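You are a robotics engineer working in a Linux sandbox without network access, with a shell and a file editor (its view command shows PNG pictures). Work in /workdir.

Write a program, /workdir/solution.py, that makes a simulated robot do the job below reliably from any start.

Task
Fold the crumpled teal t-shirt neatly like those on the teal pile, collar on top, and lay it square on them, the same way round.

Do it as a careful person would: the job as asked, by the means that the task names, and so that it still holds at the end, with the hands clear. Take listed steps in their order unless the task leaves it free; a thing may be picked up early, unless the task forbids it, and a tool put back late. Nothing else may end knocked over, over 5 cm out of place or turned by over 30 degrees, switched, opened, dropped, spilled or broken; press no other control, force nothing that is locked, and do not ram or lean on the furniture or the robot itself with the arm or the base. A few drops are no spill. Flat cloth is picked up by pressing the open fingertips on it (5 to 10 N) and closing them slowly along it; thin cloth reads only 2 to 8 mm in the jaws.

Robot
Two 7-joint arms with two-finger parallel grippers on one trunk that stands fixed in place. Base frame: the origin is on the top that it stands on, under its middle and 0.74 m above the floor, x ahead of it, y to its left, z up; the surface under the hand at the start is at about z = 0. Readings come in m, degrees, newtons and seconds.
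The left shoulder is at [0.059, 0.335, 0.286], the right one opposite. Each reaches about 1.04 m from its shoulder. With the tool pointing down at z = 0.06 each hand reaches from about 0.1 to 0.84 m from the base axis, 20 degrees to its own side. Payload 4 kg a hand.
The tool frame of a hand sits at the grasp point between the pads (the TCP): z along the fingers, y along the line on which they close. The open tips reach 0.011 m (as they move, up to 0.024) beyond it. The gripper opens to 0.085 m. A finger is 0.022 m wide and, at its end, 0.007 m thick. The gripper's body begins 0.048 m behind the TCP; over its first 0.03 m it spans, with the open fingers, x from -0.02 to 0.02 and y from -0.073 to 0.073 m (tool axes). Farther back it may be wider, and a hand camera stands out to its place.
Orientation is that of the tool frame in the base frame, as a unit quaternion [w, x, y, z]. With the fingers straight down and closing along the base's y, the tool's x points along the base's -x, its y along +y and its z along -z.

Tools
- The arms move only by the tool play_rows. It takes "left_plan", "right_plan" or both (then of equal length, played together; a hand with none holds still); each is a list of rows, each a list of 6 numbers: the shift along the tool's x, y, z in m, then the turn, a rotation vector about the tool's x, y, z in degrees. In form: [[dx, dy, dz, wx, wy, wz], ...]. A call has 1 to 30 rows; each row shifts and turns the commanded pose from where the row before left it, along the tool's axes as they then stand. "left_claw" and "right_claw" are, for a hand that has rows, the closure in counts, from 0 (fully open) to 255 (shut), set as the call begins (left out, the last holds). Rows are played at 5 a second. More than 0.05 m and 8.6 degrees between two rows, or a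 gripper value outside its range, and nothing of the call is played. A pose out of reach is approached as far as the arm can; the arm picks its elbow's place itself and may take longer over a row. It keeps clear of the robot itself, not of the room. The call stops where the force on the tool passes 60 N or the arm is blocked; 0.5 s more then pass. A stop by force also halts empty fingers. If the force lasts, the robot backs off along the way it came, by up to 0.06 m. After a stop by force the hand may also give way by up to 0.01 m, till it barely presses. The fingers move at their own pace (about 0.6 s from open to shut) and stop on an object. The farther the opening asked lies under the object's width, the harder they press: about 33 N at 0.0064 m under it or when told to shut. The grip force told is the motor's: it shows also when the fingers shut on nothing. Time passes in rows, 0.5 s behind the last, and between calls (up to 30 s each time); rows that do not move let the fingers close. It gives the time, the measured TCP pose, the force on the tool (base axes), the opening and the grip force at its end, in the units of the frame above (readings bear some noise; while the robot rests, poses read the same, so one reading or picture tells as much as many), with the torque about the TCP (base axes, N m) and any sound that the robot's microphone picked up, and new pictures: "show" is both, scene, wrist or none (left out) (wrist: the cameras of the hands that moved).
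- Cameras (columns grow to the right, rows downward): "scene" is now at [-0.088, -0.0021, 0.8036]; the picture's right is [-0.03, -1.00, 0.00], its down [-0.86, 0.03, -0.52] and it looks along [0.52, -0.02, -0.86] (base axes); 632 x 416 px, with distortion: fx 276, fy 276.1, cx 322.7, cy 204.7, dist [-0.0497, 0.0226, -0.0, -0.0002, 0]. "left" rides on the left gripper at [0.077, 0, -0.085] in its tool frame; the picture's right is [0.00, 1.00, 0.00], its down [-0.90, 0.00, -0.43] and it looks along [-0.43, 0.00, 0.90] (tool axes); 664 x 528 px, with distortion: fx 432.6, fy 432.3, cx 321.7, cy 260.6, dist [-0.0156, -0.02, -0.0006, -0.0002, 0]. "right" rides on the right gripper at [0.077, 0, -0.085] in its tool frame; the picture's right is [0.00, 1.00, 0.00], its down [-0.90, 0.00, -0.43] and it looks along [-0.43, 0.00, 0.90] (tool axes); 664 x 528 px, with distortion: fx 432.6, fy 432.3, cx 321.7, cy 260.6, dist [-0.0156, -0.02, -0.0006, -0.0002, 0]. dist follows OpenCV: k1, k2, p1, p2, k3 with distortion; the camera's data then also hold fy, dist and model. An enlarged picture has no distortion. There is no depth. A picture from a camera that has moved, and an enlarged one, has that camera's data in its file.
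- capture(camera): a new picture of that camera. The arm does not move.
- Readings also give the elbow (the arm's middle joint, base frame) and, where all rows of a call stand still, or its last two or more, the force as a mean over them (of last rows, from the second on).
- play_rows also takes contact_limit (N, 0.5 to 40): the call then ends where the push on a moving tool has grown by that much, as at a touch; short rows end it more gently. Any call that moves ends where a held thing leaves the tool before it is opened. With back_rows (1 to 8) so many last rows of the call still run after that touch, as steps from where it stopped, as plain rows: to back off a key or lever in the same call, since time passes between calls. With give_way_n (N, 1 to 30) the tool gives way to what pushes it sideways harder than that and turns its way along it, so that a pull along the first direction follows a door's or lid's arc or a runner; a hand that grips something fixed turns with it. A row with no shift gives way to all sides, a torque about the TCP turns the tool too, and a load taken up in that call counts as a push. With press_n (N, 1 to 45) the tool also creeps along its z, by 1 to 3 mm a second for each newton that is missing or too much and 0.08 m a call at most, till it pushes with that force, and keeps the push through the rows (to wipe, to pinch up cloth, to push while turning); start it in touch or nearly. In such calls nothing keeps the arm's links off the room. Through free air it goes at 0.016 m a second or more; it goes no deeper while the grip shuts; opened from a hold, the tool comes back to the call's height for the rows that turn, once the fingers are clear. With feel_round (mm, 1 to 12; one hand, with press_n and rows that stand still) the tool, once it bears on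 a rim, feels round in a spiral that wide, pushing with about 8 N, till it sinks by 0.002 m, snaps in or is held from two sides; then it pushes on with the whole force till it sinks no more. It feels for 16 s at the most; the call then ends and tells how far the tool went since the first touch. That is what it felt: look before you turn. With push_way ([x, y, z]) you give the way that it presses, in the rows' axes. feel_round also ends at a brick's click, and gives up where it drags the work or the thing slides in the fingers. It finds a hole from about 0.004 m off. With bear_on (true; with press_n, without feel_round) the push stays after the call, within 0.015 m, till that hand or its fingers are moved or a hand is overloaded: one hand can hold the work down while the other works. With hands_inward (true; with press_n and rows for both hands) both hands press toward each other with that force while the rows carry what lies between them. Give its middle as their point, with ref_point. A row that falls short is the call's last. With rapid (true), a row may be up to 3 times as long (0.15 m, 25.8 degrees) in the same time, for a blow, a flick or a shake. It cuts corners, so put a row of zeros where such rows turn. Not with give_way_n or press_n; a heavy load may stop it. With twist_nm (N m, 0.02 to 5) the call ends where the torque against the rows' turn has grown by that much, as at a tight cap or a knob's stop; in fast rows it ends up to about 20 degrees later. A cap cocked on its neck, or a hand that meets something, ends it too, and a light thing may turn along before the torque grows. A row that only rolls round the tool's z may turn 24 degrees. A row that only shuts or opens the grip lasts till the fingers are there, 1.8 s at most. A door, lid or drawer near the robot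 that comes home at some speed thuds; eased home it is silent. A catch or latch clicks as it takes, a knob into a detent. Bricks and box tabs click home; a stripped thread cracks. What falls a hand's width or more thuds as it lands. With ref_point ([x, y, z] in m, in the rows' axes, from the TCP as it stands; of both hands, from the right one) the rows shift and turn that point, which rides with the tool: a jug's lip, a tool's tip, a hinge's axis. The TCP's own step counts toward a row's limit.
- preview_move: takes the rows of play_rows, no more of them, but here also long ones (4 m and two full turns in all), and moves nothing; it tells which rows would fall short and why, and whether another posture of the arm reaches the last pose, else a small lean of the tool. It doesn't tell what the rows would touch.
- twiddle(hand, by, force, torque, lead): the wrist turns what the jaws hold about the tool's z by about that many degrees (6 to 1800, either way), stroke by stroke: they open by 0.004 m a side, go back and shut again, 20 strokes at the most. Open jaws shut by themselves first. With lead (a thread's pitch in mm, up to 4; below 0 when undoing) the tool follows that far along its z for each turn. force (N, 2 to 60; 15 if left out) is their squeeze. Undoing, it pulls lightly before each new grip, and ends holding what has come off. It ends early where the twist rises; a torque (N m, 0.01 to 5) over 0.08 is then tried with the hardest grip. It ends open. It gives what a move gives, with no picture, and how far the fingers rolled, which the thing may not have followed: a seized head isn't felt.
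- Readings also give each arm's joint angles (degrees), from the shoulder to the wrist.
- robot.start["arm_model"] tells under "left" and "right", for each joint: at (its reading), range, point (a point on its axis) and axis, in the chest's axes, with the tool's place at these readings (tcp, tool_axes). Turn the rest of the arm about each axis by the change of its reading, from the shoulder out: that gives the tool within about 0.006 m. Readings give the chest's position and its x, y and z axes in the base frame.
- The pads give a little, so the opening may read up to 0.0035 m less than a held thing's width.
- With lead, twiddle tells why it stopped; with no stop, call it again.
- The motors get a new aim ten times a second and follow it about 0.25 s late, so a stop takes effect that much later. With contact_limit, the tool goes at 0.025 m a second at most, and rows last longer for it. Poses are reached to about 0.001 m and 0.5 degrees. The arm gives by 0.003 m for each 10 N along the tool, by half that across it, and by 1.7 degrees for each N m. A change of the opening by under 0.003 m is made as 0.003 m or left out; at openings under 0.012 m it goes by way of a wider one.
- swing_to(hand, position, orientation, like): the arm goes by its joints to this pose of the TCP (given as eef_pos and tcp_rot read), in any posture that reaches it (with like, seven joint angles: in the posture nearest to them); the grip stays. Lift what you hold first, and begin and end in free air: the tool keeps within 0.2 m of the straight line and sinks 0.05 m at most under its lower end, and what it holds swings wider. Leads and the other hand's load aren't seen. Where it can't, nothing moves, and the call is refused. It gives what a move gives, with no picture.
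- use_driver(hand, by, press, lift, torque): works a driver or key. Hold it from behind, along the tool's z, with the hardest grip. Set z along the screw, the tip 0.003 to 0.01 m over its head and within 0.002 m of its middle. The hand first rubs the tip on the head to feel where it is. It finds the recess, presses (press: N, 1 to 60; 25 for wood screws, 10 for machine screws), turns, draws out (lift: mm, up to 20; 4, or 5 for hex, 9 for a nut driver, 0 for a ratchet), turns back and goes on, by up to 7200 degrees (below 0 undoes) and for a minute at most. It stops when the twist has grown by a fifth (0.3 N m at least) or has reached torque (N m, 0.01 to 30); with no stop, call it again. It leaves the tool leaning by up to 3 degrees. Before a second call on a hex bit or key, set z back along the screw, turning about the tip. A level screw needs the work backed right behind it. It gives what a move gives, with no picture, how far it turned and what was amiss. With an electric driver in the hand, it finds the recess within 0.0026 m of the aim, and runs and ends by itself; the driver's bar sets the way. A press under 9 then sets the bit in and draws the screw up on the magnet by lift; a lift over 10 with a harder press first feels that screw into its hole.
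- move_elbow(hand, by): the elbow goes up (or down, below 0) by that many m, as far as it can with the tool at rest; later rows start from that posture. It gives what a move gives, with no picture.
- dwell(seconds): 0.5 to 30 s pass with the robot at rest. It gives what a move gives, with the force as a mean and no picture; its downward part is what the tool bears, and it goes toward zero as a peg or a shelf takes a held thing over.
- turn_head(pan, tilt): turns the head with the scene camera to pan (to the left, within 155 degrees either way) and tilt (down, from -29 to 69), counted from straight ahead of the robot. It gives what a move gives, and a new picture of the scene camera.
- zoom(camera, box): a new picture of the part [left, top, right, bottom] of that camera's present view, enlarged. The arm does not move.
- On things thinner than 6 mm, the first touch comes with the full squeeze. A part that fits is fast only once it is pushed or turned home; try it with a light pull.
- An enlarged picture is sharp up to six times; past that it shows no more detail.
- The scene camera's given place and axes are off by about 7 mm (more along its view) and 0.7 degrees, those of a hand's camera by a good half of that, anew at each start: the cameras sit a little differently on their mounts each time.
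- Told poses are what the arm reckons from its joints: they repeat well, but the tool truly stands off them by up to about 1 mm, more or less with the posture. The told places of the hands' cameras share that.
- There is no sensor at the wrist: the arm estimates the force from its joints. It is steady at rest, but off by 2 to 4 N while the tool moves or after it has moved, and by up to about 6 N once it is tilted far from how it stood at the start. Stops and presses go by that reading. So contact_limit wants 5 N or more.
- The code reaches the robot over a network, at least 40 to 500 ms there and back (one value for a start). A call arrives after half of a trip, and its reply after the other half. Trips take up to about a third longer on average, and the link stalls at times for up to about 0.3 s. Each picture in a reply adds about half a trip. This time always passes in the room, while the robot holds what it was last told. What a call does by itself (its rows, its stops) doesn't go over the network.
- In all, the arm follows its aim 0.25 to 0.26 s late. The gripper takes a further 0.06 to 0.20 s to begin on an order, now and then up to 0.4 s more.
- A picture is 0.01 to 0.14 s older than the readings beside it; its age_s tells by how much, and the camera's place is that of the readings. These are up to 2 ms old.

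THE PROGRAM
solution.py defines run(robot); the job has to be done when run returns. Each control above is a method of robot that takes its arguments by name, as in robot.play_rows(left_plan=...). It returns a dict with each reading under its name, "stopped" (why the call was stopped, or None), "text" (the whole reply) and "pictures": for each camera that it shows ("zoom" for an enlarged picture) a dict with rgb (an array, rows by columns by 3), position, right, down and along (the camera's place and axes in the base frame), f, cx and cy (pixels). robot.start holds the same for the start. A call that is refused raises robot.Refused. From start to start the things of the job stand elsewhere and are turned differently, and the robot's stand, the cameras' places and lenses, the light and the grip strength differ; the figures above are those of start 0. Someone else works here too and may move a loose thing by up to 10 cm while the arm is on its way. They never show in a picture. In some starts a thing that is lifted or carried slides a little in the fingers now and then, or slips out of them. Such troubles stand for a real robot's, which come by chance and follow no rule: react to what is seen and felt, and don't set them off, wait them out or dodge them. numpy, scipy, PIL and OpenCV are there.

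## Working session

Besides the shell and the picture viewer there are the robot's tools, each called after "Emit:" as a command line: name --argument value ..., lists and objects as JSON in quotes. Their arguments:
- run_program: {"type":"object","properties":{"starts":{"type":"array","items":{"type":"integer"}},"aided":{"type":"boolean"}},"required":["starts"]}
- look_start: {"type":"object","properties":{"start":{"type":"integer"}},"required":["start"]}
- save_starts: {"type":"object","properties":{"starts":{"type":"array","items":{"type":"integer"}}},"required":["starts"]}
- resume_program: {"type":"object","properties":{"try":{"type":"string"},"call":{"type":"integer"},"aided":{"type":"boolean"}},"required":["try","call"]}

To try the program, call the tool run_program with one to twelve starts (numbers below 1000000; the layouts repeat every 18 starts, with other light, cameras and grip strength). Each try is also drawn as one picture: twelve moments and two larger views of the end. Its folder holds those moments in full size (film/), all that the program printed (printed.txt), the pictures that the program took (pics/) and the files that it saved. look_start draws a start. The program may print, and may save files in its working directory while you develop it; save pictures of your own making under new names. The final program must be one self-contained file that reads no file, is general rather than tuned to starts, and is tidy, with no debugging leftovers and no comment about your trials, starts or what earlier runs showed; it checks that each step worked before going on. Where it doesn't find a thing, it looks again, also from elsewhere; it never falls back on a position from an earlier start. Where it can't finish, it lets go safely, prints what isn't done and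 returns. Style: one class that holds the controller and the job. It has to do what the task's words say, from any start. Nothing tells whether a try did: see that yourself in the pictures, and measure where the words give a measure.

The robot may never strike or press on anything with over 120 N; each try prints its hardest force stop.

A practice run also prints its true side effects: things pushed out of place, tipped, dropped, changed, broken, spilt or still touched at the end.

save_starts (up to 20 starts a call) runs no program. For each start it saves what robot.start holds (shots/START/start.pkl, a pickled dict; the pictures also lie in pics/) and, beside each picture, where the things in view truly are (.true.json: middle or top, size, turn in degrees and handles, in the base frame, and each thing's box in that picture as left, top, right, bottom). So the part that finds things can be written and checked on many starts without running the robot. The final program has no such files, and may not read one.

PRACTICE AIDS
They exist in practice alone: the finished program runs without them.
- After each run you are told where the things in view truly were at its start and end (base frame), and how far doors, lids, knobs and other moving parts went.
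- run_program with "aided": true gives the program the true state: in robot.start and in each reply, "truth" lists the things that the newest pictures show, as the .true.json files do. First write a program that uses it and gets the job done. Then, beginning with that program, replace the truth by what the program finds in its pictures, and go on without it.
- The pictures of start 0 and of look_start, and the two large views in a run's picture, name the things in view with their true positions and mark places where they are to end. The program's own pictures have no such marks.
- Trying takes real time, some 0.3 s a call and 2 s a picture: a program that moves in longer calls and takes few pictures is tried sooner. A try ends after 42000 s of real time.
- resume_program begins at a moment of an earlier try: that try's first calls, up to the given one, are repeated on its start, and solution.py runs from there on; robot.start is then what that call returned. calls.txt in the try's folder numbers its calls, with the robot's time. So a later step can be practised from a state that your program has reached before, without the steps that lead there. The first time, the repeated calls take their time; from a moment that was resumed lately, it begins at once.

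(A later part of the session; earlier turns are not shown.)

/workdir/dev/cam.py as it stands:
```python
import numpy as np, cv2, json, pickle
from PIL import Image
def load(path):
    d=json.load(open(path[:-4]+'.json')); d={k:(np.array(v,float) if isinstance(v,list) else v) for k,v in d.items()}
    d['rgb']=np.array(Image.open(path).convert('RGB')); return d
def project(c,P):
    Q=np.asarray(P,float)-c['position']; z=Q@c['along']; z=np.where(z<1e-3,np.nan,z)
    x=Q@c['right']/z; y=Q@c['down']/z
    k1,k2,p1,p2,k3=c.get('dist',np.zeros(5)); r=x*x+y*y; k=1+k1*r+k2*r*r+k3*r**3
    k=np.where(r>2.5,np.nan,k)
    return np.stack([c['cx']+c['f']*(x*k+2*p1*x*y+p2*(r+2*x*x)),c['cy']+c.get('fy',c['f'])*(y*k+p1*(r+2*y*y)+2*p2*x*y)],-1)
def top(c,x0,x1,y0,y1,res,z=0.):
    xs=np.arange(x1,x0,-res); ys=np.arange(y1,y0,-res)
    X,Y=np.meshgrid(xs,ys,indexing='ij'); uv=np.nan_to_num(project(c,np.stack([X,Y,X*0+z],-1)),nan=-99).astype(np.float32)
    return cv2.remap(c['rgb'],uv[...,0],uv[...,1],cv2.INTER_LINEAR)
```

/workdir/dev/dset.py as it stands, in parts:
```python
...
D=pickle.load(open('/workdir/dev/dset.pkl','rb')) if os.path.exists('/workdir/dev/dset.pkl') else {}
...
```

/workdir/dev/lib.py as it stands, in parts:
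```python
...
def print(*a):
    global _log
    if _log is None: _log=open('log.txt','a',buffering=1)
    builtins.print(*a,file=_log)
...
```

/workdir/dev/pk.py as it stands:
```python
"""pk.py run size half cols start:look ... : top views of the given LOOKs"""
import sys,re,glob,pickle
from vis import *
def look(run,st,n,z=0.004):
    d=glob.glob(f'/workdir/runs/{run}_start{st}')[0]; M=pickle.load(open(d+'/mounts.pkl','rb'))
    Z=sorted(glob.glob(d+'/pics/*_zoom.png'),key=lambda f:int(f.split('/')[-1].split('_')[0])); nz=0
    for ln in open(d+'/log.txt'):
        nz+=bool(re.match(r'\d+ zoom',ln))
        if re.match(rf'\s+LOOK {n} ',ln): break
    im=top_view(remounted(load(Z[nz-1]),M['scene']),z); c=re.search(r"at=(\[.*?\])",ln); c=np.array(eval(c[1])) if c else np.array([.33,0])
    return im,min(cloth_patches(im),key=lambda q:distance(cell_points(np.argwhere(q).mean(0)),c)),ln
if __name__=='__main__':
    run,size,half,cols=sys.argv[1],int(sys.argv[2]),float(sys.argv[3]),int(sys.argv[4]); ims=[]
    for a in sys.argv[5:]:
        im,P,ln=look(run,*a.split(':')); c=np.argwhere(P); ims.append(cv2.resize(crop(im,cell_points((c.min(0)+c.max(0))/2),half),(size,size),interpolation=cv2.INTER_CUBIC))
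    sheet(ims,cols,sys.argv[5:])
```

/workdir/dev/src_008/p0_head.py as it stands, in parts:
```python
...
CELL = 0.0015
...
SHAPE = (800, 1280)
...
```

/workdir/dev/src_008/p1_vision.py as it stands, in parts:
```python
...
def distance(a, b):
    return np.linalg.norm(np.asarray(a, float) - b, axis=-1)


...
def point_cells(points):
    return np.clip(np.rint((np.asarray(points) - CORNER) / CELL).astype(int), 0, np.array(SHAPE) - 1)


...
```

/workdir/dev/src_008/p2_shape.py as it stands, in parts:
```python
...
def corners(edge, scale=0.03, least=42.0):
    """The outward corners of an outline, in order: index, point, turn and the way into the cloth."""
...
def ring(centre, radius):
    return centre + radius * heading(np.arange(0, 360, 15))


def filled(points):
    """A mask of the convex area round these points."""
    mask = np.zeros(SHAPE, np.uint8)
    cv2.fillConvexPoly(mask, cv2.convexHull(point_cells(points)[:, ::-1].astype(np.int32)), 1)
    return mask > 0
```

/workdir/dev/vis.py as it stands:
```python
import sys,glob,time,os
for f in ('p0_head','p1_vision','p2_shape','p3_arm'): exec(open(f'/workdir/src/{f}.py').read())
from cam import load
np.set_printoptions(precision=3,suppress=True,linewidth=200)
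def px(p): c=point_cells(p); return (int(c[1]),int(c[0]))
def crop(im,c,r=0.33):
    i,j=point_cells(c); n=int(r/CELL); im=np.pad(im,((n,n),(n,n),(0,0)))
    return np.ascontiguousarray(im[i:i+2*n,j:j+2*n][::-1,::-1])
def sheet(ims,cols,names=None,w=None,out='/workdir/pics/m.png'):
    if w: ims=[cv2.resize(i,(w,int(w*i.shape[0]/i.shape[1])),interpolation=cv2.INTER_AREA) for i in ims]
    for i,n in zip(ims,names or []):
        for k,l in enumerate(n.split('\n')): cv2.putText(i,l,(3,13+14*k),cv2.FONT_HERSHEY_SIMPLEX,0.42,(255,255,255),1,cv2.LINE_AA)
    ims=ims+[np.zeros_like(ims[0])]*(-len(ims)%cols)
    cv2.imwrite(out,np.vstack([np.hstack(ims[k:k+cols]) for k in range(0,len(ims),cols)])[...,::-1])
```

```bash
cd /workdir/dev; ls; cat mk.sh devwrap.py e8.py mall.sh; cat mock2.py
```

```text
cam.py
chk.py
devwrap.py
dset.pkl
dset.py
e1.py
e2.py
e3.py
e4.py
e5.py
e6.py
e7.py
e8.py
kin.py
lg.sh
lib.py
looks.py
m5.py
mall.sh
mk.sh
mock.py
mock2.py
mont.py
pick.py
pk.py
slv.py
src_006
src_008
t_cal.py
t_cal2.py
t_ends.py
t_face.py
t_ik.py
t_neck.py
t_shape.py
t_space.py
t_sw.py
t_tip.py
t_wood.py
vis.py
#!/bin/bash
cd /workdir; cat src/p0_head.py src/p1_vision.py src/p2_shape.py src/p3_arm.py src/p4_class.py > solution.py; for f in "$@"; do cat dev/$f >> solution.py; done; python3 -m py_compile solution.py; date


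import time, os, re, builtins, pickle, traceback
np.set_printoptions(precision=3, suppress=True, linewidth=200)
_log=open('log.txt','a',buffering=1)
def log(*a): builtins.print(*a,file=_log)
def start_no(): return int(re.findall(r'start(\d+)',os.getcwd())[-1])
class Spy:
    max_calls=300; max_wall=6300; max_t=360
    def __init__(s,robot): s.r=robot; s.start=robot.start; s.Refused=robot.Refused; s.n=0; s.t0=time.time(); s.truth=None; s.piles=None; s.t=0
    def __getattr__(s,name):
        def call(**k):
            if s.n>s.max_calls or time.time()-s.t0>s.max_wall or s.t>s.max_t: log('GUARD'); builtins.print('GUARD',s.n,s.t); raise SystemExit
            r=getattr(s.r,name)(**k); s.n+=1; s.t=r.get('t',s.t)
            if name=='play_rows':
                hs=[h for h in HANDS if h+'_plan' in k]
                log(f"{s.n} t={r['t']} w={time.time()-s.t0:.0f} n={len(k[hs[0]+'_plan'])} {str(r['stopped'] or '')[:60]}",*[f"{h[0]}: {read_pose(r,h,0)[:3]} {read_pose(r,h,0)[3:].round()} F{np.array(r[h+'_wrist_force']).round()} o={r[h+'_opening']} e{np.round(r[h+'_elbow'],2)} j{np.round(r[h+'_joint angles']).astype(int)}" for h in hs])
                for ln in r['text'].split('\n'):
                    if 'reach' in ln or 'sound' in ln or 'heard' in ln: log('     !',ln[:200])
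            else: log(s.n,name,k)
            T=r.get('truth') or []
            for t in T:
                if 'own_corners' in t: s.truth=t
            s.piles=[t for t in T if 'folded' in t['name'] and 'own_corners' not in t] or s.piles
            return r
        return call
def traced(cls):
    for name in 'survey draw_out take_far_tip spread_by_cuff spread_by_shoulders spread_by_hem front_faces_robot fold_on fold_side tuck_in fold_hem put_on_pile check_pile take_off_pile let_go has_moved pile_has_moved measure_pile find_shirt is_clear'.split():
        def wrap(f,name=name):
            def g(self,*a,**k):
                if name not in('has_moved','pile_has_moved','find_shirt','front_faces_robot','measure_pile','fold_on','is_clear'): log('==',name,*[round(float(v),3) for v in a if isinstance(v,(int,float))]); self.story=getattr(self,'story',[])+[name.split('_')[-1]]
                if name=='fold_on':
                    F=a[0]; at=np.array([.03,.1,.2,.3,.37]) if F.length>.3 else np.array([.02,.06,.1,.14,.18]); n=neck_in(F)
                    log(f'   FRAME o={F.origin} a={F.angle:.1f} L={F.length:.3f} W={F.width:.3f} neck={n[0]:.3f} res={n[1]*1000:.1f} left={(1000*profile(F,(0,1),at)).round()} right={(1000*profile(F,(0,-1),at)).round()} out={[round(1000*(flank(F,q)[1].max()-np.median(flank(F,q)[1]))) for q in(1,-1)]} drop={(1000*(F.length-profile(F,(1,0),n[0]+np.array([.08,-.08])))).round()}')
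                r=f(self,*a,**k)
                if name=='find_shirt':
                    t=self.robot.truth or {}
                    log(f'   LOOK {self.robot.n} at={r.centre.round(3).tolist()} area={r.area:.3f} print={r.printed:.4f}',{k:np.array(t[k])[...,:2].tolist() if k!='lies_open' and k!='top_z' else t[k] for k in('own_corners','neck','lies_open','top_z') if k in t})
                elif name=='measure_pile' and r: log('   pile',{k:np.round(v,3).tolist() for k,v in vars(self.pile).items() if k!='corners'},[(p['centre'],p.get('yaw')) for p in self.robot.piles or []])
                elif name=='survey': pickle.dump(self.mounts,open('mounts.pkl','wb')); log('   hub',self.hub,*[f'\n   {k}: '+' '.join(f'{p.origin.round(2)}{p.angle}:{p.cost:.1f}' for p in sorted(v,key=lambda p:p.cost)[:16 if k=='flat' else 5]) for k,v in self.places.items()])
                elif name=='check_pile': log('   END',r,self.robot.truth)
                elif name=='is_clear':
                    if not r and not QUIET: log('   not clear',a[1],why())
                elif name=='front_faces_robot' or (name.endswith('moved') and r) or (name=='fold_on' and not r): log('  ',name,r)
                return r
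            return g
        setattr(cls,name,wrap(getattr(cls,name)))
traced(ShirtFolder)
def print(*a): log('SAY',*a); builtins.print(*a)
_followed=followed; _eased=eased; LAST={}
def followed(hand,poses,*a):
    b,m=_followed(hand,poses,*a); LAST[hand]=(b,m,poses); return b,m
def why():
    out=[]
    for h in HANDS:
        b,m,P=LAST[h]
        for k,n in enumerate('trunk table space joint miss'.split()):
            if m[:,k].min()<0: i=m[:,k].argmin(); out.append(f'{h[0]}.{n}={m[i,k]:.3f}@{i}/{len(P)}{P[i].round(2)}')
    g=gap(LAST['left'][0],LAST['right'][0])-0.004; i=g.argmin()
    if g[i]<0: out.append(f'gap={g[i]:.3f}@{i}/{len(g)}{LAST["left"][2][i].round(2)}{LAST["right"][2][i].round(2)}')
    return ' '.join(out)
def eased(w,g,space):
    r=_eased(w,g,space); LAST['eased']=r,space; return r
_plans=plans
def plans(*a,**k):
    f=_plans(*a,**k)
    if not f and not QUIET:
        (P,c,m),space=LAST['eased']; j=m.min(1).argmax(); i=m[j].argmin(); N='trunk table space far near bend twist back sway'.split()
        log('   no plan',m[j].round(3),*[f'{h[0]}{P[h][j,i].round(2)} {N[posture(h,P[h][j,i],space)[1].argmin()]}={posture(h,P[h][j,i],space)[1].min():.3f}' for h in HANDS])
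    return f
QUIET=False; _fc=ShirtFolder.folding_cost
def fc(self,*a):
    global QUIET
    QUIET=True; r=_fc(self,*a); QUIET=False
    if len(a)<5: log('   folding cost',r)
    return r
ShirtFolder.folding_cost=fc
def run(robot):
    R=Spy(robot); s=ShirtFolder(R); k=start_no()//18
    s.V=dict(hem=[(0.032,0.014,25),(0.028,0.009,25)][k%2],side=[(0.036,0.013,30,0.7),(0.030,0.008,30,0.7),(0.032,0.010,45,0.6)][k%3],up=[(0.04,0.014,20),(0.036,0.012,35)][k//2%2],carry=(0.045,0.008,20))
    log(s.V)
    try: s.work()
    finally: builtins.print(' '.join(getattr(s,'story',[])),R.t)
#!/bin/bash
k=$1; shift; L=${@:-0 1 2 3 4 5 6 7 8 9 10 11 12 13 14 15 16 17}
echo $L | tr ' ' '\n' | OMP_NUM_THREADS=1 OPENBLAS_NUM_THREADS=1 xargs -P2 -I{} sh -c "timeout 400 python3 mock2.py $k {} > /tmp/o{}.txt 2>&1"
for l in $L; do grep -v 'The shirt lies' /tmp/o$l.txt | sed -e "s/('line'.*('flat'/ flat/" -e "s/('half'.*('put'/ put/" | cut -c1-260; echo "   notclear $(grep -c 'not clear' /tmp/m_start$((l+18*k))/log.txt)"; done
import numpy as np, pickle, cv2, sys, os, time
from scipy.spatial.transform import Rotation as Rot
from mock import Mock
PILES={0:(.332,.443,91),1:(.332,.343,91),2:(.232,.543,91),3:(.282,.293,91),4:(.168,-.643,-89),5:(.332,.243,91),6:(.282,.543,91),7:(.282,.393,91),8:(.282,.393,91),9:(.332,.343,91),10:(.282,.393,91),11:(.332,.443,91),12:(.282,.443,91),13:(.548,.361,46),14:(.282,.393,91),15:(.332,.143,91),16:(.282,.393,91),17:(.168,-.543,-89)}
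HEAPS=[(.361,.02),(.345,-.022),(.241,.077),(.266,-.137),(.225,-.24),(.341,-.166),(.295,.105),(.246,.003),(.29,-.053),(.305,-.02),(.236,.018),(.383,.029),(.22,.022),(.182,.077),(.296,-.034),(.306,-.278),(.305,-.042),(.154,-.154)]
def hd(a): return np.array([np.cos(np.radians(a)),np.sin(np.radians(a))])
def fr(P,o,a): P=np.array(P,float); return o+P[...,:1]*hd(a)+P[...,1:]*hd(a+90)
def mir(P): return np.vstack([P,(np.array(P)*[1,-1])[::-1]])
SH=dict(heap=[(-.085,.105),(-.09,-.03),(-.03,-.085),(0,-.125),(.05,-.085),(.105,-.05),(.09,.02),(.07,.08),(-.02,.09)],
 line=[(-.01,.02),(.40,.13),(.47,.07),(.42,-.01),(.46,-.06),(.42,-.11),(-.01,-.02)],
 diag=[(-.03,.24),(.115,.06),(.145,.095),(.24,.06),(.215,-.04),(.16,-.145),(.01,-.22),(-.06,-.21)],
 sleeves=mir([(-.05,.0),(0,.24),(.04,.155),(.28,.155)]),
 flat=mir([(-.014,0.),(-.014,.155),(.236,.155),(.22,.195),(.30,.25),(.38,.137),(.42,.052),(.405,.025),(.40,0)]))
PK=mir([(0,0),(0,.094),(.205,.094),(.228,.052),(.213,.025),(.21,0)])
class World(Mock):
    def __init__(s,ns,start,seed=0):
        Mock.__init__(s,ns,start,None); s.script=s; s.rng=np.random.default_rng(seed*100+start)
        px,py,yaw=PILES[start]; s.ta=yaw-91; s.tc=fr([-.135,-.29],np.array([px,py]),s.ta)
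        s.walls=[(fr([-.375,0],s.tc,s.ta),hd(s.ta)),(fr([0,-.92],s.tc,s.ta),hd(s.ta+90))]; s.down=True
        s.pa=yaw+90; s.po=np.array([px,py])-.114*hd(s.pa)
        s.state='heap'; s.polys=[fr(SH['heap'],np.array(HEAPS[start]),s.rng.uniform(-60,60))]; s.marks=[]
        n=cv2.GaussianBlur(s.rng.normal(size=(1000,1000)).astype(np.float32),(0,0),2); s.tex=1+0.06*n/n.std()
        s.err={c:np.r_[s.rng.normal(size=3)*.004,s.rng.normal(size=3)*.006] for c in('scene','left','right')}
        s.pan=0; s.held={}; s.trace=[]; s.face=None; s.events=[]; s.onpile=None
    def cam(s,c):
        if c=='scene':
            d=dict(s.start['pictures']['scene']); Rz=Rot.from_euler('z',s.pan,degrees=True).as_matrix()
            d.update(position=np.array([-.0916,0,.8]),right=Rz@[0,-1,0],down=Rz@[-.882,0,-.4713],along=Rz@[.4713,0,-.882]); shp=(416,632)
        else:
            d=dict(s.start['pictures'][c]); p,R=s.P[c]
            d.update(position=p+R@[.077,0,-.085],right=R@[0,1,0],down=R@[-.9022,0,-.4314],along=R@[-.4314,0,.9022]); shp=(528,664)
        d['dist']=np.zeros(5); d['fy']=d['f']; return d,shp
    def picture(s,m,c):
        name='scene' if c=='zoom' else c; d,shp=s.cam(name)
        if c=='zoom':
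            l,t,r,b=s.box; assert r>l and b>t; k=min(632/(r-l),415/(b-t)); d.update(f=d['f']*k,fy=d['f']*k,cx=316-((l+r)/2-d['cx'])*k,cy=207-((t+b)/2-d['cy'])*k)
        T=s.ns['remounted'](d,s.err[name]); v,u=np.mgrid[:shp[0],:shp[1]]
        ray=((u-d['cx'])/d['f'])[...,None]*T['right']+((v-d['cy'])/d['f'])[...,None]*T['down']+T['along']
        P=(T['position']-ray*T['position'][2]/np.minimum(ray[...,2:],-1e-3))[...,:2]-s.tc
        a,b=P@hd(s.ta),P@hd(s.ta+90); on=(abs(a)<.375)&(abs(b)<.75)
        t=cv2.remap(s.tex,(500+a/.0016).astype(np.float32),(500+b/.0016).astype(np.float32),cv2.INTER_LINEAR)
        im=np.where(on[...,None],t[...,None]*[200,168,118],[140,85,62]).clip(1,255).astype(np.uint8)
        F=(T['position']-ray*(T['position'][2]+.74)/np.minimum(ray[...,2:],-1e-3))[...,:2]
        for o,n_ in s.walls: im[~on&((F-o)@n_<0)]=(125,135,95)
        def poly(P,z,col):
            P=np.asarray(P); q=s.ns['project'](T,P if P.shape[1]==3 else np.c_[P,np.full(len(P),z)])
            if q.min()>-5000: cv2.fillPoly(im,[np.rint(q*8).astype(np.int32)],col,cv2.LINE_AA,3)
        ring=0.015*np.array([hd(a) for a in range(0,360,30)])
        def cherries(o,a,z):
            for b in(.017,-.017): poly(fr([.06,b],o,a)+ring,z,(215,75,65))
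        poly(fr(PK,s.po,s.pa),.01,(50,110,110)); poly(fr(PK,s.po,s.pa),.034,(60,125,125)); cherries(s.po,s.pa,.042)
        for P in s.polys: poly(P,{'packet':.015,'strip':.008}.get(s.state,.004),(60,125,125))
        if s.onpile: poly(fr(PK,*s.onpile),.055,(60,125,125)); cherries(*s.onpile,.065)
        if s.state=='hang' and s.face:
            Q=s.poses(); m=(Q['left'][:3]+Q['right'][:3])/2
            poly(m+[[0,.1,-.02],[0,-.1,-.02],[0,-.1,-.3],[0,.1,-.3]],0,(60,125,125)); poly(m+[0,0,-.2]+np.c_[0*ring[:,0],ring*[2,1]],0,(215,75,65))
        if s.state=='flat' and not s.down: cherries(s.polys[0].mean(0),0,.004)
        poly([(-.1,.03),(.06,.03),(.06,-.03),(-.1,-.03)],.115,(30,30,32))
        d['rgb']=im; return d
    def zoom(s,camera,box): s.box=box; return s.reply(['zoom'])
    def turn_head(s,pan,tilt): s.pan=pan; return Mock.turn_head(s,pan,tilt)
    def poses(s):
        Q=Mock.poses(s)
        if getattr(s,'held',None): s.trace.append(Q)
        return Q
    def play_rows(s,**k):
        Q=s.poses(); gone=[]
        for h in('left','right'):
            c=k.get(h+'_claw')
            if c==255 and h not in s.held:
                s.held[h]=Q[h].copy()
                d=max(cv2.pointPolygonTest((P*1000).astype(np.float32),tuple(Q[h][:2]*1000),True) for P in s.polys) if s.polys else 0
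                if d<3 or d>30: print('   pinch depth',h,round(d),s.state)
            elif c is not None and c<255 and h in s.held: gone.append(h)
        if gone: s.release(gone,Q)
        r=Mock.play_rows(s,**k); Q=s.poses()
        if s.held and min(Q[h][2] for h in s.held)>.3 and s.state not in('hang','packet'):
            s.before=s.state; s.face=s.rng.random()<.5
            if len(s.held)==2 and s.state in('sleeves','flat') and s.rng.random()<.8:
                a,b=s.held['left'][:2],s.held['right'][:2]; s.face=(((a+b)/2-s.polys[0].mean(0))@s.ns['left_of'](a-b)>0)==s.down
            s.state='hang'; s.polys=[]
        if len(s.held)==1 and not gone and s.state!='line' and s.state!='packet':
            h,=s.held
            if Q[h][2]<.04 and max(q[h][2] for q in s.trace)>.35:
                s.state='line'; s.polys=[fr(SH['line'],Q[h][:2],s.drag([h])+s.rng.normal()*4)]; s.events.append(('line',h,Q[h].round(2).tolist(),round(s.drag([h]))))
        return r
    def drag(s,hs):
        M=np.array([np.mean([q[h][:3] for h in hs],0) for q in s.trace]); k=np.flatnonzero(M[:,2]>.2)[-1]; v=M[k]-M[-1]
        return np.degrees(np.arctan2(v[1],v[0]))
    def release(s,hs,Q):
        was=dict(s.held)
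        for h in hs: del s.held[h]
        if s.state=='hang':
            o=np.mean([Q[h][:2] for h in hs],0); a=s.drag(hs)
            s.state={'line':'diag','diag':'sleeves'}.get(s.before,'flat' if max(q['left'][2] for q in s.trace)>.44 else 'sleeves'); P=np.array(SH[s.state])*[1,s.rng.choice([1,-1])]
            s.polys=[fr(P,o+s.rng.normal(size=2)*.006,a+s.rng.normal()*2)]; s.events.append((s.state,o.round(2).tolist(),round(a)))
            s.down=((Q['left'][:2]-Q['right'][:2])@hd(a+90)>0)==s.face
            if not s.down: s.events.append('UP')
        elif s.state=='packet':
            h,=hs; s.polys=[]; a=s.fa+180+Q[h][3]-was[h][3]; s.onpile=(Q[h][:2]-.012*hd(a),a); s.state='done'
            s.events.append(('put',h,(s.onpile[0]-s.po).round(3).tolist(),round((a-s.pa+180)%360-180),Q[h].round(2).tolist()))
        elif s.state in('flat','half','strip'):
            A=np.mean([was[h][:2] for h in hs],0); B=np.mean([Q[h][:2] for h in hs],0); m=(A+B)/2; n=(A-B)/np.linalg.norm(A-B); m=m-0.0135*n; out=[]
            for P in s.polys:
                for sg in(-1,1):
                    d=sg*(P-m)@n; R=[]
                    for i in range(len(P)):
                        j=(i+1)%len(P)
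                        if d[i]>=0: R.append(P[i])
                        if d[i]*d[j]<0: R.append(P[i]+(P[j]-P[i])*d[i]/(d[i]-d[j]))
                    if len(R)>2: R=np.array(R); out.append(R if sg<0 else R-2*((R-m)@n)[:,None]*n)
            s.polys=out; s.state={'flat':'half','half':'strip','strip':'packet'}[s.state]; s.fa=np.degrees(np.arctan2(-n[1],-n[0]))
            s.events.append((s.state,*[(h[0],was[h][3:].round().tolist(),Q[h][3:].round().tolist()) for h in hs]))
        if not s.held: s.trace=[]
if __name__=='__main__':
    for st in map(int,sys.argv[2:]):
        d=f'/tmp/m_start{st+18*int(sys.argv[1])}'; os.makedirs(d,exist_ok=True); os.chdir(d); open('log.txt','w')
        ns={}; exec(compile(open('/workdir/solution.py').read(),'/workdir/solution.py','exec'),ns); m=World(ns,st,int(sys.argv[1])); t=time.time(); print('== layout',st)
        ns['run'](m); print('  end',m.state,f't={m.t:.0f} calls={m.calls} cpu={time.time()-t:.0f} wall={m.minwall:.3f} gap={m.mingap:.3f} swings={m.swings}',*m.events,sep=' ')
```

```bash
cd /workdir/dev; cat dset.py t_ends.py t_tip.py lib.py; python3 -c "
import pickle; D=pickle.load(open('dset.pkl','rb')); print(len(D)); print({k:(type(v),getattr(v,'shape',v)) for k,v in D[0].items()})"; ls /workdir; nproc; free -g
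```

```text
"""collects LOOK states (mask, truth) of runs into /tmp/dset.pkl"""
import sys,re,glob,pickle,os
from vis import *
D=pickle.load(open('/workdir/dev/dset.pkl','rb')) if os.path.exists('/workdir/dev/dset.pkl') else {}
for run in sys.argv[1:]:
  for d in sorted(glob.glob(f'/workdir/runs/{run}_start*')):
    st=d.split('start')[-1]
    if not os.path.exists(d+'/mounts.pkl'): continue
    M=pickle.load(open(d+'/mounts.pkl','rb')); Z=sorted(glob.glob(d+'/pics/*_zoom.png'),key=lambda f:int(f.split('/')[-1].split('_')[0])); nz=0; step='heap'; held=False; last=None; pile=None
    for ln in open(d+'/log.txt').read().split('\n')[:420]:
        nz+=bool(re.match(r'\d+ zoom',ln))
        if ln.startswith('== '): step=ln.split()[1]; held=step=='take_far_tip'
        if ln.startswith('   pile {'): pile=eval(ln[8:ln.index('}')+1])
        if re.search(r' l: .* r: ',ln): held=False
        m=re.match(r'\s+LOOK (\d+).*?area=([\d.]+).*?(\{.*\})?$',ln)
        if m and m[3] and 'own_corners' in m[3]:
            T=eval(m[3]); c=np.array(T['own_corners'])[:,:2]
            if last is not None and abs(c-last).max()<0.003: continue
            last=c; im=top_view(remounted(load(Z[nz-1]),M['scene']),np.clip(0.0005/float(m[2]),0.004,0.012))
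            if pile: im[morph(filled(spot(np.array([[1,1],[1,-1],[-1,-1],[-1,1]])*[.12,.1],np.array(pile['centre'])*1.02,pile['angle'])),cv2.MORPH_DILATE,.012)]=0
            P=cloth_patches(im)
            if not P: continue
            S=shape_of(min(P,key=lambda q:distance(cell_points(np.argwhere(q).mean(0)),c.mean(0))),im)
            i,j=point_cells((S.edge.min(0)+S.edge.max(0))/2); n=220
            D[f'{run}:{st}:{m[1]}']=dict(step='line' if held else step,edge=S.edge,area=S.area,centre=S.centre,printed=S.printed,truth=c,neck=T['neck'][:2],ij=(i,j),im=np.pad(im,((n,n),(n,n),(0,0)))[i:i+2*n,j:j+2*n].copy())
pickle.dump(D,open('/workdir/dev/dset.pkl','wb'))
import collections; print(collections.Counter(v['step'] for v in D.values()))
import pickle,sys
from vis import *
D=pickle.load(open('dset.pkl','rb'))
for k,v in D.items():
    if v['step'] not in('take_far_tip','spread_by_cuff','spread_by_sleeves','spread_by_shoulders'): continue
    T=v['truth']; hem=square_ends(v['edge'],(0.27,0.35),0.09,0.025); cuff=square_ends(v['edge'],(0.08,0.12),0.035,0.01)
    he=lambda e:min(distance(e.points,T[:2]).max(),distance(e.points,T[1::-1]).max()); ce=lambda e:distance(e.points[:,None],T[2:]).min()
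    print(k,v['step'][-4:],f"A={v['area']:.3f} hemlen={distance(T[0],T[1]):.2f} H",[f'{e.flaw:.1f}/{he(e):.2f}' for e in hem],'C',[f'{e.flaw:.1f}/w{e.width:.3f}/{ce(e):.2f}' for e in cuff])
import sys,re
from pk import *
ims=[];names=[]
for a in sys.argv[2:]:
    st,n=a.split(':'); im,P,ln=look(sys.argv[1],st,n,0.012); S=shape_of(P,im)
    tips=sorted(corners(S.edge,least=25),key=lambda t:-distance(t.point,S.centre))[:4]
    L=open(f'/workdir/runs/{sys.argv[1]}_start{st}/log.txt').read(); L=L[L.index(ln):]
    g=[m for m in re.finditer(r'n=1 .*?([lr]): \[(.*?)\] \[(.*?)\].*o=([\d.]+)',L)][0]; p=np.array(g[2].split(),float)
    print(st,[(t.point.round(3).tolist(),round(distance(t.point,S.centre),3),round(t.turn)) for t in tips],g[1],p,g[3],g[4])
    im=im.copy()
    for k,t in enumerate(tips): cv2.circle(im,px(t.point),2,[(255,0,0),(255,255,0),(0,0,255),(255,255,255)][k],-1)
    cv2.circle(im,px(p[:2]),4,(255,0,255),1)
    ims.append(cv2.resize(crop(im,S.centre,.17),(400,400),interpolation=cv2.INTER_CUBIC)); names.append(a)
sheet(ims,4,names)
import time, pickle, json
import numpy as np, cv2
from scipy.spatial.transform import Rotation as Rot, Slerp
np.set_printoptions(precision=4, suppress=True, linewidth=200)
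HANDS=('left','right')
import builtins
_log=None
def print(*a):
    global _log
    if _log is None: _log=open('log.txt','a',buffering=1)
    builtins.print(*a,file=_log)
def q2R(q): return Rot.from_quat([q[1],q[2],q[3],q[0]]).as_matrix()
def R2q(R):
    q=Rot.from_matrix(R).as_quat(); return [float(q[3]),float(q[0]),float(q[1]),float(q[2])]
def down(yaw=0,tilt=0,tdir=0):
    """fingers down; yaw about z; tilt: fingers lean toward direction tdir"""
    R=Rot.from_euler('z',yaw,degrees=True).as_matrix()@np.diag([-1.,1,-1])
    a=np.radians(tdir)
    return Rot.from_rotvec(np.radians(tilt)*np.array([np.sin(a),-np.cos(a),0])).as_matrix()@R
class B:
    def __init__(s,robot):
        s.r=robot; s.last=robot.start; s.n=0; s.t0=time.time()
    def pos(s,h): return np.array(s.last[h+'_eef_pos'],float)
    def rot(s,h): return q2R(s.last[h+'_tcp_rot'])
    def up(s,r,tag=''):
        if 'left_eef_pos' in r: s.last=r
        l=s.last
        s.n+=1
        print(f"{s.n}[{tag}] t={l['t']} w={time.time()-s.t0:.0f} stop={str(r.get('stopped'))[:40]} ",*[f"{h[0]}: {np.array(l[h+'_eef_pos'])} F{np.array(l[h+'_wrist_force'])} o={l[h+'_opening']} g={l[h+'_grasp_force']}" for h in HANDS])
        for ln in r['text'].split('\n'):
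            if 'reach' in ln or 'sound' in ln or 'heard' in ln or 'short' in ln: print('     !',ln[:200])
        for t in r.get('truth') or []:
            if t['name']=='teal t-shirt': print('     truth',t['own_corners'],'neck',t['neck'],'open',t['lies_open'],'c',t['centre'],'top',t['top_z']); s.truth=t
        return r
    def rows(s,poses):
        out=[]
        for (p0,R0),(p1,R1) in zip(poses[:-1],poses[1:]):
            out.append([float(v) for v in np.r_[R0.T@(p1-p0),np.degrees(Rot.from_matrix(R0.T@R1).as_rotvec())]])
        return out
    def path(s,left=None,right=None,step=0.045,turn=8,hold=0,tag='',**kw):
        """left/right: lists of (p,R) waypoints (same length)"""
        W={h:w for h,w in (('left',left),('right',right)) if w is not None}
        P={h:[(s.pos(h),s.rot(h))] for h in W}
        for k in range(len(next(iter(W.values())))):
            n=1;T={}
            for h in W:
                p0,R0=P[h][-1]; p1,R1=W[h][k]
                p1=p0 if p1 is None else np.array(p1,float); R1=R0 if R1 is None else R1
                rv=Rot.from_matrix(R0.T@R1).as_rotvec(); T[h]=(p0,R0,p1,rv)
                n=max(n,int(np.ceil(np.linalg.norm(p1-p0)/step-1e-6)),int(np.ceil(np.degrees(np.linalg.norm(rv))/turn-1e-6)))
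            for h in W:
                p0,R0,p1,rv=T[h]
                for i in range(1,n+1): P[h].append((p0+(p1-p0)*i/n,R0@Rot.from_rotvec(rv*i/n).as_matrix()))
        rows={h:s.rows(P[h])+[[0.]*6]*hold for h in W}
        N=len(next(iter(rows.values())))
        for a in range(0,N,30):
            k=dict(kw)
            if a+30<N: k.pop('show',None)
            r=s.up(s.r.play_rows(**{h+'_plan':rows[h][a:a+30] for h in W},**k),tag)
            if r['stopped']: break
        return r
    def go(s,left=None,right=None,**kw):
        return s.path(None if left is None else [left],None if right is None else [right],**kw)
    def still(s,hands,n=3,tag='',**kw):
        return s.up(s.r.play_rows(**{h+'_plan':[[0.]*6]*n for h in hands},**kw),tag)
    def claw(s,hands,v,n=3,**kw):
        return s.still(hands,n,tag=f'claw{v}',**{h+'_claw':v for h in hands},**kw)
    def cap(s,c):
        return s.up(s.r.capture(camera=c),'cap '+c)['pictures'][c]
    def head(s,pan,tilt): return s.up(s.r.turn_head(pan=pan,tilt=tilt),'head')['pictures']['scene']
    def tr(s): 
        t=s.truth; c=np.array(t['own_corners']); return dict(HA=c[0],HB=c[1],SB=c[2],SA=c[3],N=np.array(t['neck']),C=np.array(t['centre']))
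    def zoom(s,box=(-0.0,0.62,-0.38,0.38),tag=''):
        c=s.scene; P=np.array([[x,y,0] for x in box[:2] for y in box[2:]])-c['position']
        u=c['cx']+c['f']*(P@c['right'])/(P@c['along']); v=c['cy']+c['f']*(P@c['down'])/(P@c['along'])
        b=[int(max(0,u.min())),int(max(0,v.min())),int(min(631,u.max())),int(min(415,v.max()))]
        return s.up(s.r.zoom(camera='scene',box=b),'zoom '+tag)['pictures']['zoom']
    def yaw(s,h,a):
        """a: closing direction in degrees -> tool yaw within the hand's range"""
        y=(a-90)%180
        return (y if y<170 else y-180) if h=='left' else (y-180 if y>10 else y)
    def pinch(s,G,w=0.045,z=0.021,tag='pinch'):
        c=int(255*(1-w/0.0855))
        W={}
        for h,(p,a) in G.items():
            R=down(s.yaw(h,a)); p0=s.pos(h); Rm=Rot.from_matrix([s.rot(h),R]).mean().as_matrix()
            W[h]=[([(p[0]+p0[0])/2,(p[1]+p0[1])/2,max(0.12,(p0[2]+0.1)/2)],down((s.yaw(h,a)+s.cyaw(h))/2)),([p[0],p[1],0.09],R),([p[0],p[1],z+0.02],R),([p[0],p[1],z+0.005],R),([p[0],p[1],z],R)]
        s.path(**W,**{h+'_claw':c for h in G},tag=tag+' down')
        s.claw(list(G),255,n=1,show='wrist')
    def cyaw(s,h):
        y=s.rot(h)[:,1]; a=np.degrees(np.arctan2(-y[0],y[1]))
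        return (a+60)%360-60 if h=='left' else (a-60)%360-300
    def release(s,hs,w=0.04):
        s.claw(hs,int(255*(1-w/0.0855)),n=1)
        s.path(**{h:[(s.pos(h)+[0,0,0.1],None)] for h in hs},tag='up')
    def park(s,hs=HANDS):
        s.path(**{h:[([0.36,0.36 if h=='left' else -0.36,0.36],down(45 if h=='left' else -45))] for h in hs},tag='park')
def ang(v): return float(np.degrees(np.arctan2(v[1],v[0])))
def unit(v): v=np.array(v,float); return v/np.linalg.norm(v)
import os,re
def start_no():
    return int(re.findall(r'start(\d+)',os.getcwd())[-1])
211
__pycache__
dev
pics
runs
shots
solution.py
src
start0
2
               total        used        free      shared  buff/cache   available
Mem:               3           0           3           0           0           3
Swap:              0           0           0Traceback (most recent call last):
  File "<string>", line 2, in <module>
    import pickle; D=pickle.load(open('dset.pkl','rb')); print(len(D)); print({k:(type(v),getattr(v,'shape',v)) for k,v in D[0].items()})
                                                                                                                           ~^^^
KeyError: 0
```

```bash
cd /workdir/dev; cat vis.py; cat > t_lobe.py <<'E'
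import pickle,sys
from vis import *
D=pickle.load(open('dset.pkl','rb'))
def maskof(edge):
    m=np.zeros(SHAPE,np.uint8); cv2.fillPoly(m,[point_cells(edge)[:,::-1].astype(np.int32)],1); return m>0
ims=[];names=[]
seen=set()
for k,v in D.items():
    if v['step'] not in ('survey','heap'): continue
    st=int(k.split(':')[1])
    m=maskof(v['edge']); T=v['truth']
    tips=sorted(corners(v['edge'],least=25),key=lambda t:-distance(t.point,v['centre']))[:4]
    out=[]
    for t in tips:
        # share of cloth in discs round the tip
        sh=[ (m&filled(ring(t.point,r))).sum()*CELL**2/(np.pi*r*r) for r in (0.04,0.06,0.08)]
        out.append(f'd={distance(t.point,v["centre"]):.3f} turn={t.turn:.0f} sh={np.round(sh,2)} tr={distance(T,t.point).argmin()}:{distance(T,t.point).min():.2f}')
    print(k,*out,sep=' | ')
    if st%18 in seen: continue
    seen.add(st%18)
    im=v['im'].copy(); i,j=v['ij']; n=220
    px=lambda p:tuple(int(x) for x in (point_cells(p)-[i-n,j-n])[::-1])
    for q,t in enumerate(tips): cv2.circle(im,px(t.point),2,[(255,0,0),(255,255,0),(0,0,255),(255,255,255)][q],-1)
    ims.append(cv2.resize(im[100:340,100:340],(300,300),interpolation=cv2.INTER_CUBIC)); names.append(k)
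sheet(ims,5,names)
E
python3 t_lobe.py
```

```text
import sys,glob,time,os
for f in ('p0_head','p1_vision','p2_shape','p3_arm'): exec(open(f'/workdir/src/{f}.py').read())
from cam import load
np.set_printoptions(precision=3,suppress=True,linewidth=200)
def px(p): c=point_cells(p); return (int(c[1]),int(c[0]))
def crop(im,c,r=0.33):
    i,j=point_cells(c); n=int(r/CELL); im=np.pad(im,((n,n),(n,n),(0,0)))
    return np.ascontiguousarray(im[i:i+2*n,j:j+2*n][::-1,::-1])
def sheet(ims,cols,names=None,w=None,out='/workdir/pics/m.png'):
    if w: ims=[cv2.resize(i,(w,int(w*i.shape[0]/i.shape[1])),interpolation=cv2.INTER_AREA) for i in ims]
    for i,n in zip(ims,names or []):
        for k,l in enumerate(n.split('\n')): cv2.putText(i,l,(3,13+14*k),cv2.FONT_HERSHEY_SIMPLEX,0.42,(255,255,255),1,cv2.LINE_AA)
    ims=ims+[np.zeros_like(ims[0])]*(-len(ims)%cols)
    cv2.imwrite(out,np.vstack([np.hstack(ims[k:k+cols]) for k in range(0,len(ims),cols)])[...,::-1])
006:0:20 | d=0.141 turn=99 sh=[0.27 0.23 0.23] tr=3:0.04 | d=0.135 turn=80 sh=[0.3  0.28 0.28] tr=2:0.05 | d=0.114 turn=36 sh=[0.43 0.42 0.41] tr=2:0.07 | d=0.111 turn=53 sh=[0.42 0.42 0.42] tr=3:0.06
006:117:20 | d=0.141 turn=100 sh=[0.27 0.23 0.23] tr=3:0.04 | d=0.131 turn=77 sh=[0.31 0.29 0.28] tr=2:0.04 | d=0.111 turn=33 sh=[0.43 0.42 0.41] tr=1:0.08 | d=0.111 turn=52 sh=[0.41 0.41 0.41] tr=3:0.06
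006:136:20 | d=0.140 turn=96 sh=[0.27 0.24 0.24] tr=3:0.03 | d=0.134 turn=83 sh=[0.3  0.28 0.27] tr=2:0.05 | d=0.113 turn=36 sh=[0.43 0.42 0.41] tr=2:0.07 | d=0.111 turn=53 sh=[0.4  0.39 0.41] tr=3:0.06
006:155:20 | d=0.141 turn=103 sh=[0.25 0.22 0.23] tr=3:0.04 | d=0.131 turn=74 sh=[0.32 0.3  0.29] tr=2:0.05 | d=0.111 turn=34 sh=[0.43 0.42 0.41] tr=1:0.08 | d=0.110 turn=51 sh=[0.4  0.41 0.41] tr=3:0.06
006:174:21 | d=0.139 turn=97 sh=[0.27 0.24 0.24] tr=3:0.03 | d=0.134 turn=83 sh=[0.29 0.28 0.27] tr=2:0.05 | d=0.113 turn=37 sh=[0.42 0.41 0.4 ] tr=2:0.07 | d=0.111 turn=58 sh=[0.4  0.4  0.42] tr=3:0.06
006:19:20 | d=0.141 turn=101 sh=[0.26 0.23 0.23] tr=3:0.04 | d=0.133 turn=77 sh=[0.31 0.29 0.28] tr=2:0.04 | d=0.113 turn=36 sh=[0.42 0.42 0.4 ] tr=2:0.07 | d=0.111 turn=52 sh=[0.42 0.41 0.42] tr=3:0.06
006:194:21 | d=0.140 turn=100 sh=[0.26 0.23 0.23] tr=3:0.04 | d=0.132 turn=78 sh=[0.31 0.29 0.28] tr=2:0.05 | d=0.111 turn=33 sh=[0.44 0.42 0.4 ] tr=2:0.07 | d=0.111 turn=56 sh=[0.4  0.4  0.41] tr=3:0.06
006:214:20 | d=0.140 turn=96 sh=[0.27 0.24 0.24] tr=3:0.04 | d=0.132 turn=77 sh=[0.31 0.29 0.28] tr=2:0.05 | d=0.111 turn=31 sh=[0.44 0.42 0.41] tr=1:0.08 | d=0.110 turn=51 sh=[0.41 0.41 0.41] tr=3:0.06
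006:39:21 | d=0.139 turn=93 sh=[0.27 0.24 0.24] tr=3:0.04 | d=0.129 turn=73 sh=[0.32 0.3  0.28] tr=2:0.04 | d=0.112 turn=27 sh=[0.44 0.43 0.4 ] tr=2:0.07 | d=0.110 turn=58 sh=[0.4  0.4  0.41] tr=3:0.06
006:59:21 | d=0.140 turn=102 sh=[0.26 0.22 0.23] tr=3:0.04 | d=0.131 turn=75 sh=[0.32 0.3  0.28] tr=2:0.05 | d=0.112 turn=36 sh=[0.43 0.42 0.41] tr=2:0.07 | d=0.111 turn=52 sh=[0.42 0.41 0.41] tr=3:0.06
006:79:20 | d=0.140 turn=97 sh=[0.27 0.24 0.24] tr=3:0.04 | d=0.134 turn=84 sh=[0.29 0.28 0.27] tr=2:0.05 | d=0.112 turn=35 sh=[0.44 0.42 0.4 ] tr=2:0.07 | d=0.111 turn=55 sh=[0.4  0.4  0.41] tr=3:0.06
006:98:20 | d=0.140 turn=99 sh=[0.27 0.23 0.24] tr=3:0.04 | d=0.134 turn=81 sh=[0.3  0.28 0.27] tr=2:0.05 | d=0.113 turn=36 sh=[0.44 0.43 0.41] tr=2:0.07 | d=0.111 turn=54 sh=[0.4  0.4  0.42] tr=3:0.06
008:105:23 | d=0.140 turn=94 sh=[0.27 0.24 0.24] tr=3:0.04 | d=0.125 turn=64 sh=[0.36 0.32 0.31] tr=2:0.04 | d=0.114 turn=34 sh=[0.43 0.42 0.39] tr=2:0.07 | d=0.110 turn=60 sh=[0.4  0.41 0.4 ] tr=3:0.06
008:125:23 | d=0.138 turn=106 sh=[0.23 0.23 0.24] tr=2:0.05 | d=0.136 turn=73 sh=[0.33 0.29 0.28] tr=3:0.03 | d=0.113 turn=60 sh=[0.36 0.34 0.33] tr=2:0.09 | d=0.110 turn=69 sh=[0.37 0.39 0.41] tr=3:0.06
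008:127:23 | d=0.140 turn=101 sh=[0.26 0.23 0.23] tr=3:0.04 | d=0.132 turn=78 sh=[0.31 0.29 0.28] tr=2:0.05 | d=0.112 turn=34 sh=[0.44 0.43 0.41] tr=2:0.07 | d=0.111 turn=54 sh=[0.41 0.41 0.41] tr=3:0.06
008:147:24 | d=0.140 turn=93 sh=[0.28 0.24 0.24] tr=3:0.04 | d=0.129 turn=72 sh=[0.33 0.3  0.29] tr=2:0.04 | d=0.110 turn=55 sh=[0.41 0.4  0.41] tr=3:0.06 | d=0.110 turn=26 sh=[0.45 0.43 0.41] tr=2:0.07
008:167:23 | d=0.141 turn=101 sh=[0.26 0.23 0.23] tr=3:0.04 | d=0.132 turn=74 sh=[0.32 0.3  0.29] tr=2:0.04 | d=0.112 turn=35 sh=[0.43 0.42 0.41] tr=2:0.07 | d=0.111 turn=53 sh=[0.41 0.41 0.41] tr=3:0.06
008:187:21 | d=0.139 turn=97 sh=[0.27 0.24 0.24] tr=3:0.04 | d=0.132 turn=83 sh=[0.3  0.28 0.27] tr=2:0.04 | d=0.112 turn=34 sh=[0.43 0.42 0.41] tr=2:0.07 | d=0.110 turn=55 sh=[0.4  0.4  0.41] tr=3:0.06
008:20:23 | d=0.139 turn=95 sh=[0.27 0.24 0.24] tr=3:0.04 | d=0.132 turn=82 sh=[0.3  0.28 0.27] tr=2:0.04 | d=0.112 turn=34 sh=[0.43 0.42 0.41] tr=2:0.07 | d=0.110 turn=51 sh=[0.41 0.41 0.42] tr=3:0.06
008:208:23 | d=0.139 turn=98 sh=[0.27 0.24 0.24] tr=3:0.04 | d=0.133 turn=82 sh=[0.3  0.28 0.27] tr=2:0.05 | d=0.113 turn=35 sh=[0.43 0.41 0.4 ] tr=2:0.07 | d=0.111 turn=57 sh=[0.4  0.4  0.41] tr=3:0.06
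008:228:23 | d=0.139 turn=94 sh=[0.28 0.24 0.24] tr=3:0.03 | d=0.135 turn=85 sh=[0.29 0.27 0.27] tr=2:0.05 | d=0.113 turn=35 sh=[0.43 0.42 0.41] tr=2:0.07 | d=0.111 turn=57 sh=[0.4  0.41 0.42] tr=3:0.06
008:40:23 | d=0.140 turn=105 sh=[0.24 0.23 0.24] tr=2:0.05 | d=0.137 turn=68 sh=[0.34 0.3  0.29] tr=3:0.03 | d=0.114 turn=61 sh=[0.36 0.34 0.33] tr=2:0.09 | d=0.111 turn=66 sh=[0.37 0.4  0.41] tr=3:0.06
008:60:24 | d=0.140 turn=101 sh=[0.26 0.23 0.23] tr=3:0.04 | d=0.133 turn=82 sh=[0.3  0.28 0.27] tr=2:0.05 | d=0.113 turn=37 sh=[0.43 0.42 0.41] tr=2:0.07 | d=0.111 turn=55 sh=[0.4  0.4  0.41] tr=3:0.06
008:85:25 | d=0.140 turn=101 sh=[0.26 0.23 0.23] tr=2:0.05 | d=0.139 turn=88 sh=[0.29 0.25 0.25] tr=3:0.04 | d=0.116 turn=62 sh=[0.37 0.38 0.39] tr=2:0.08 | d=0.112 turn=65 sh=[0.37 0.39 0.42] tr=3:0.06
```

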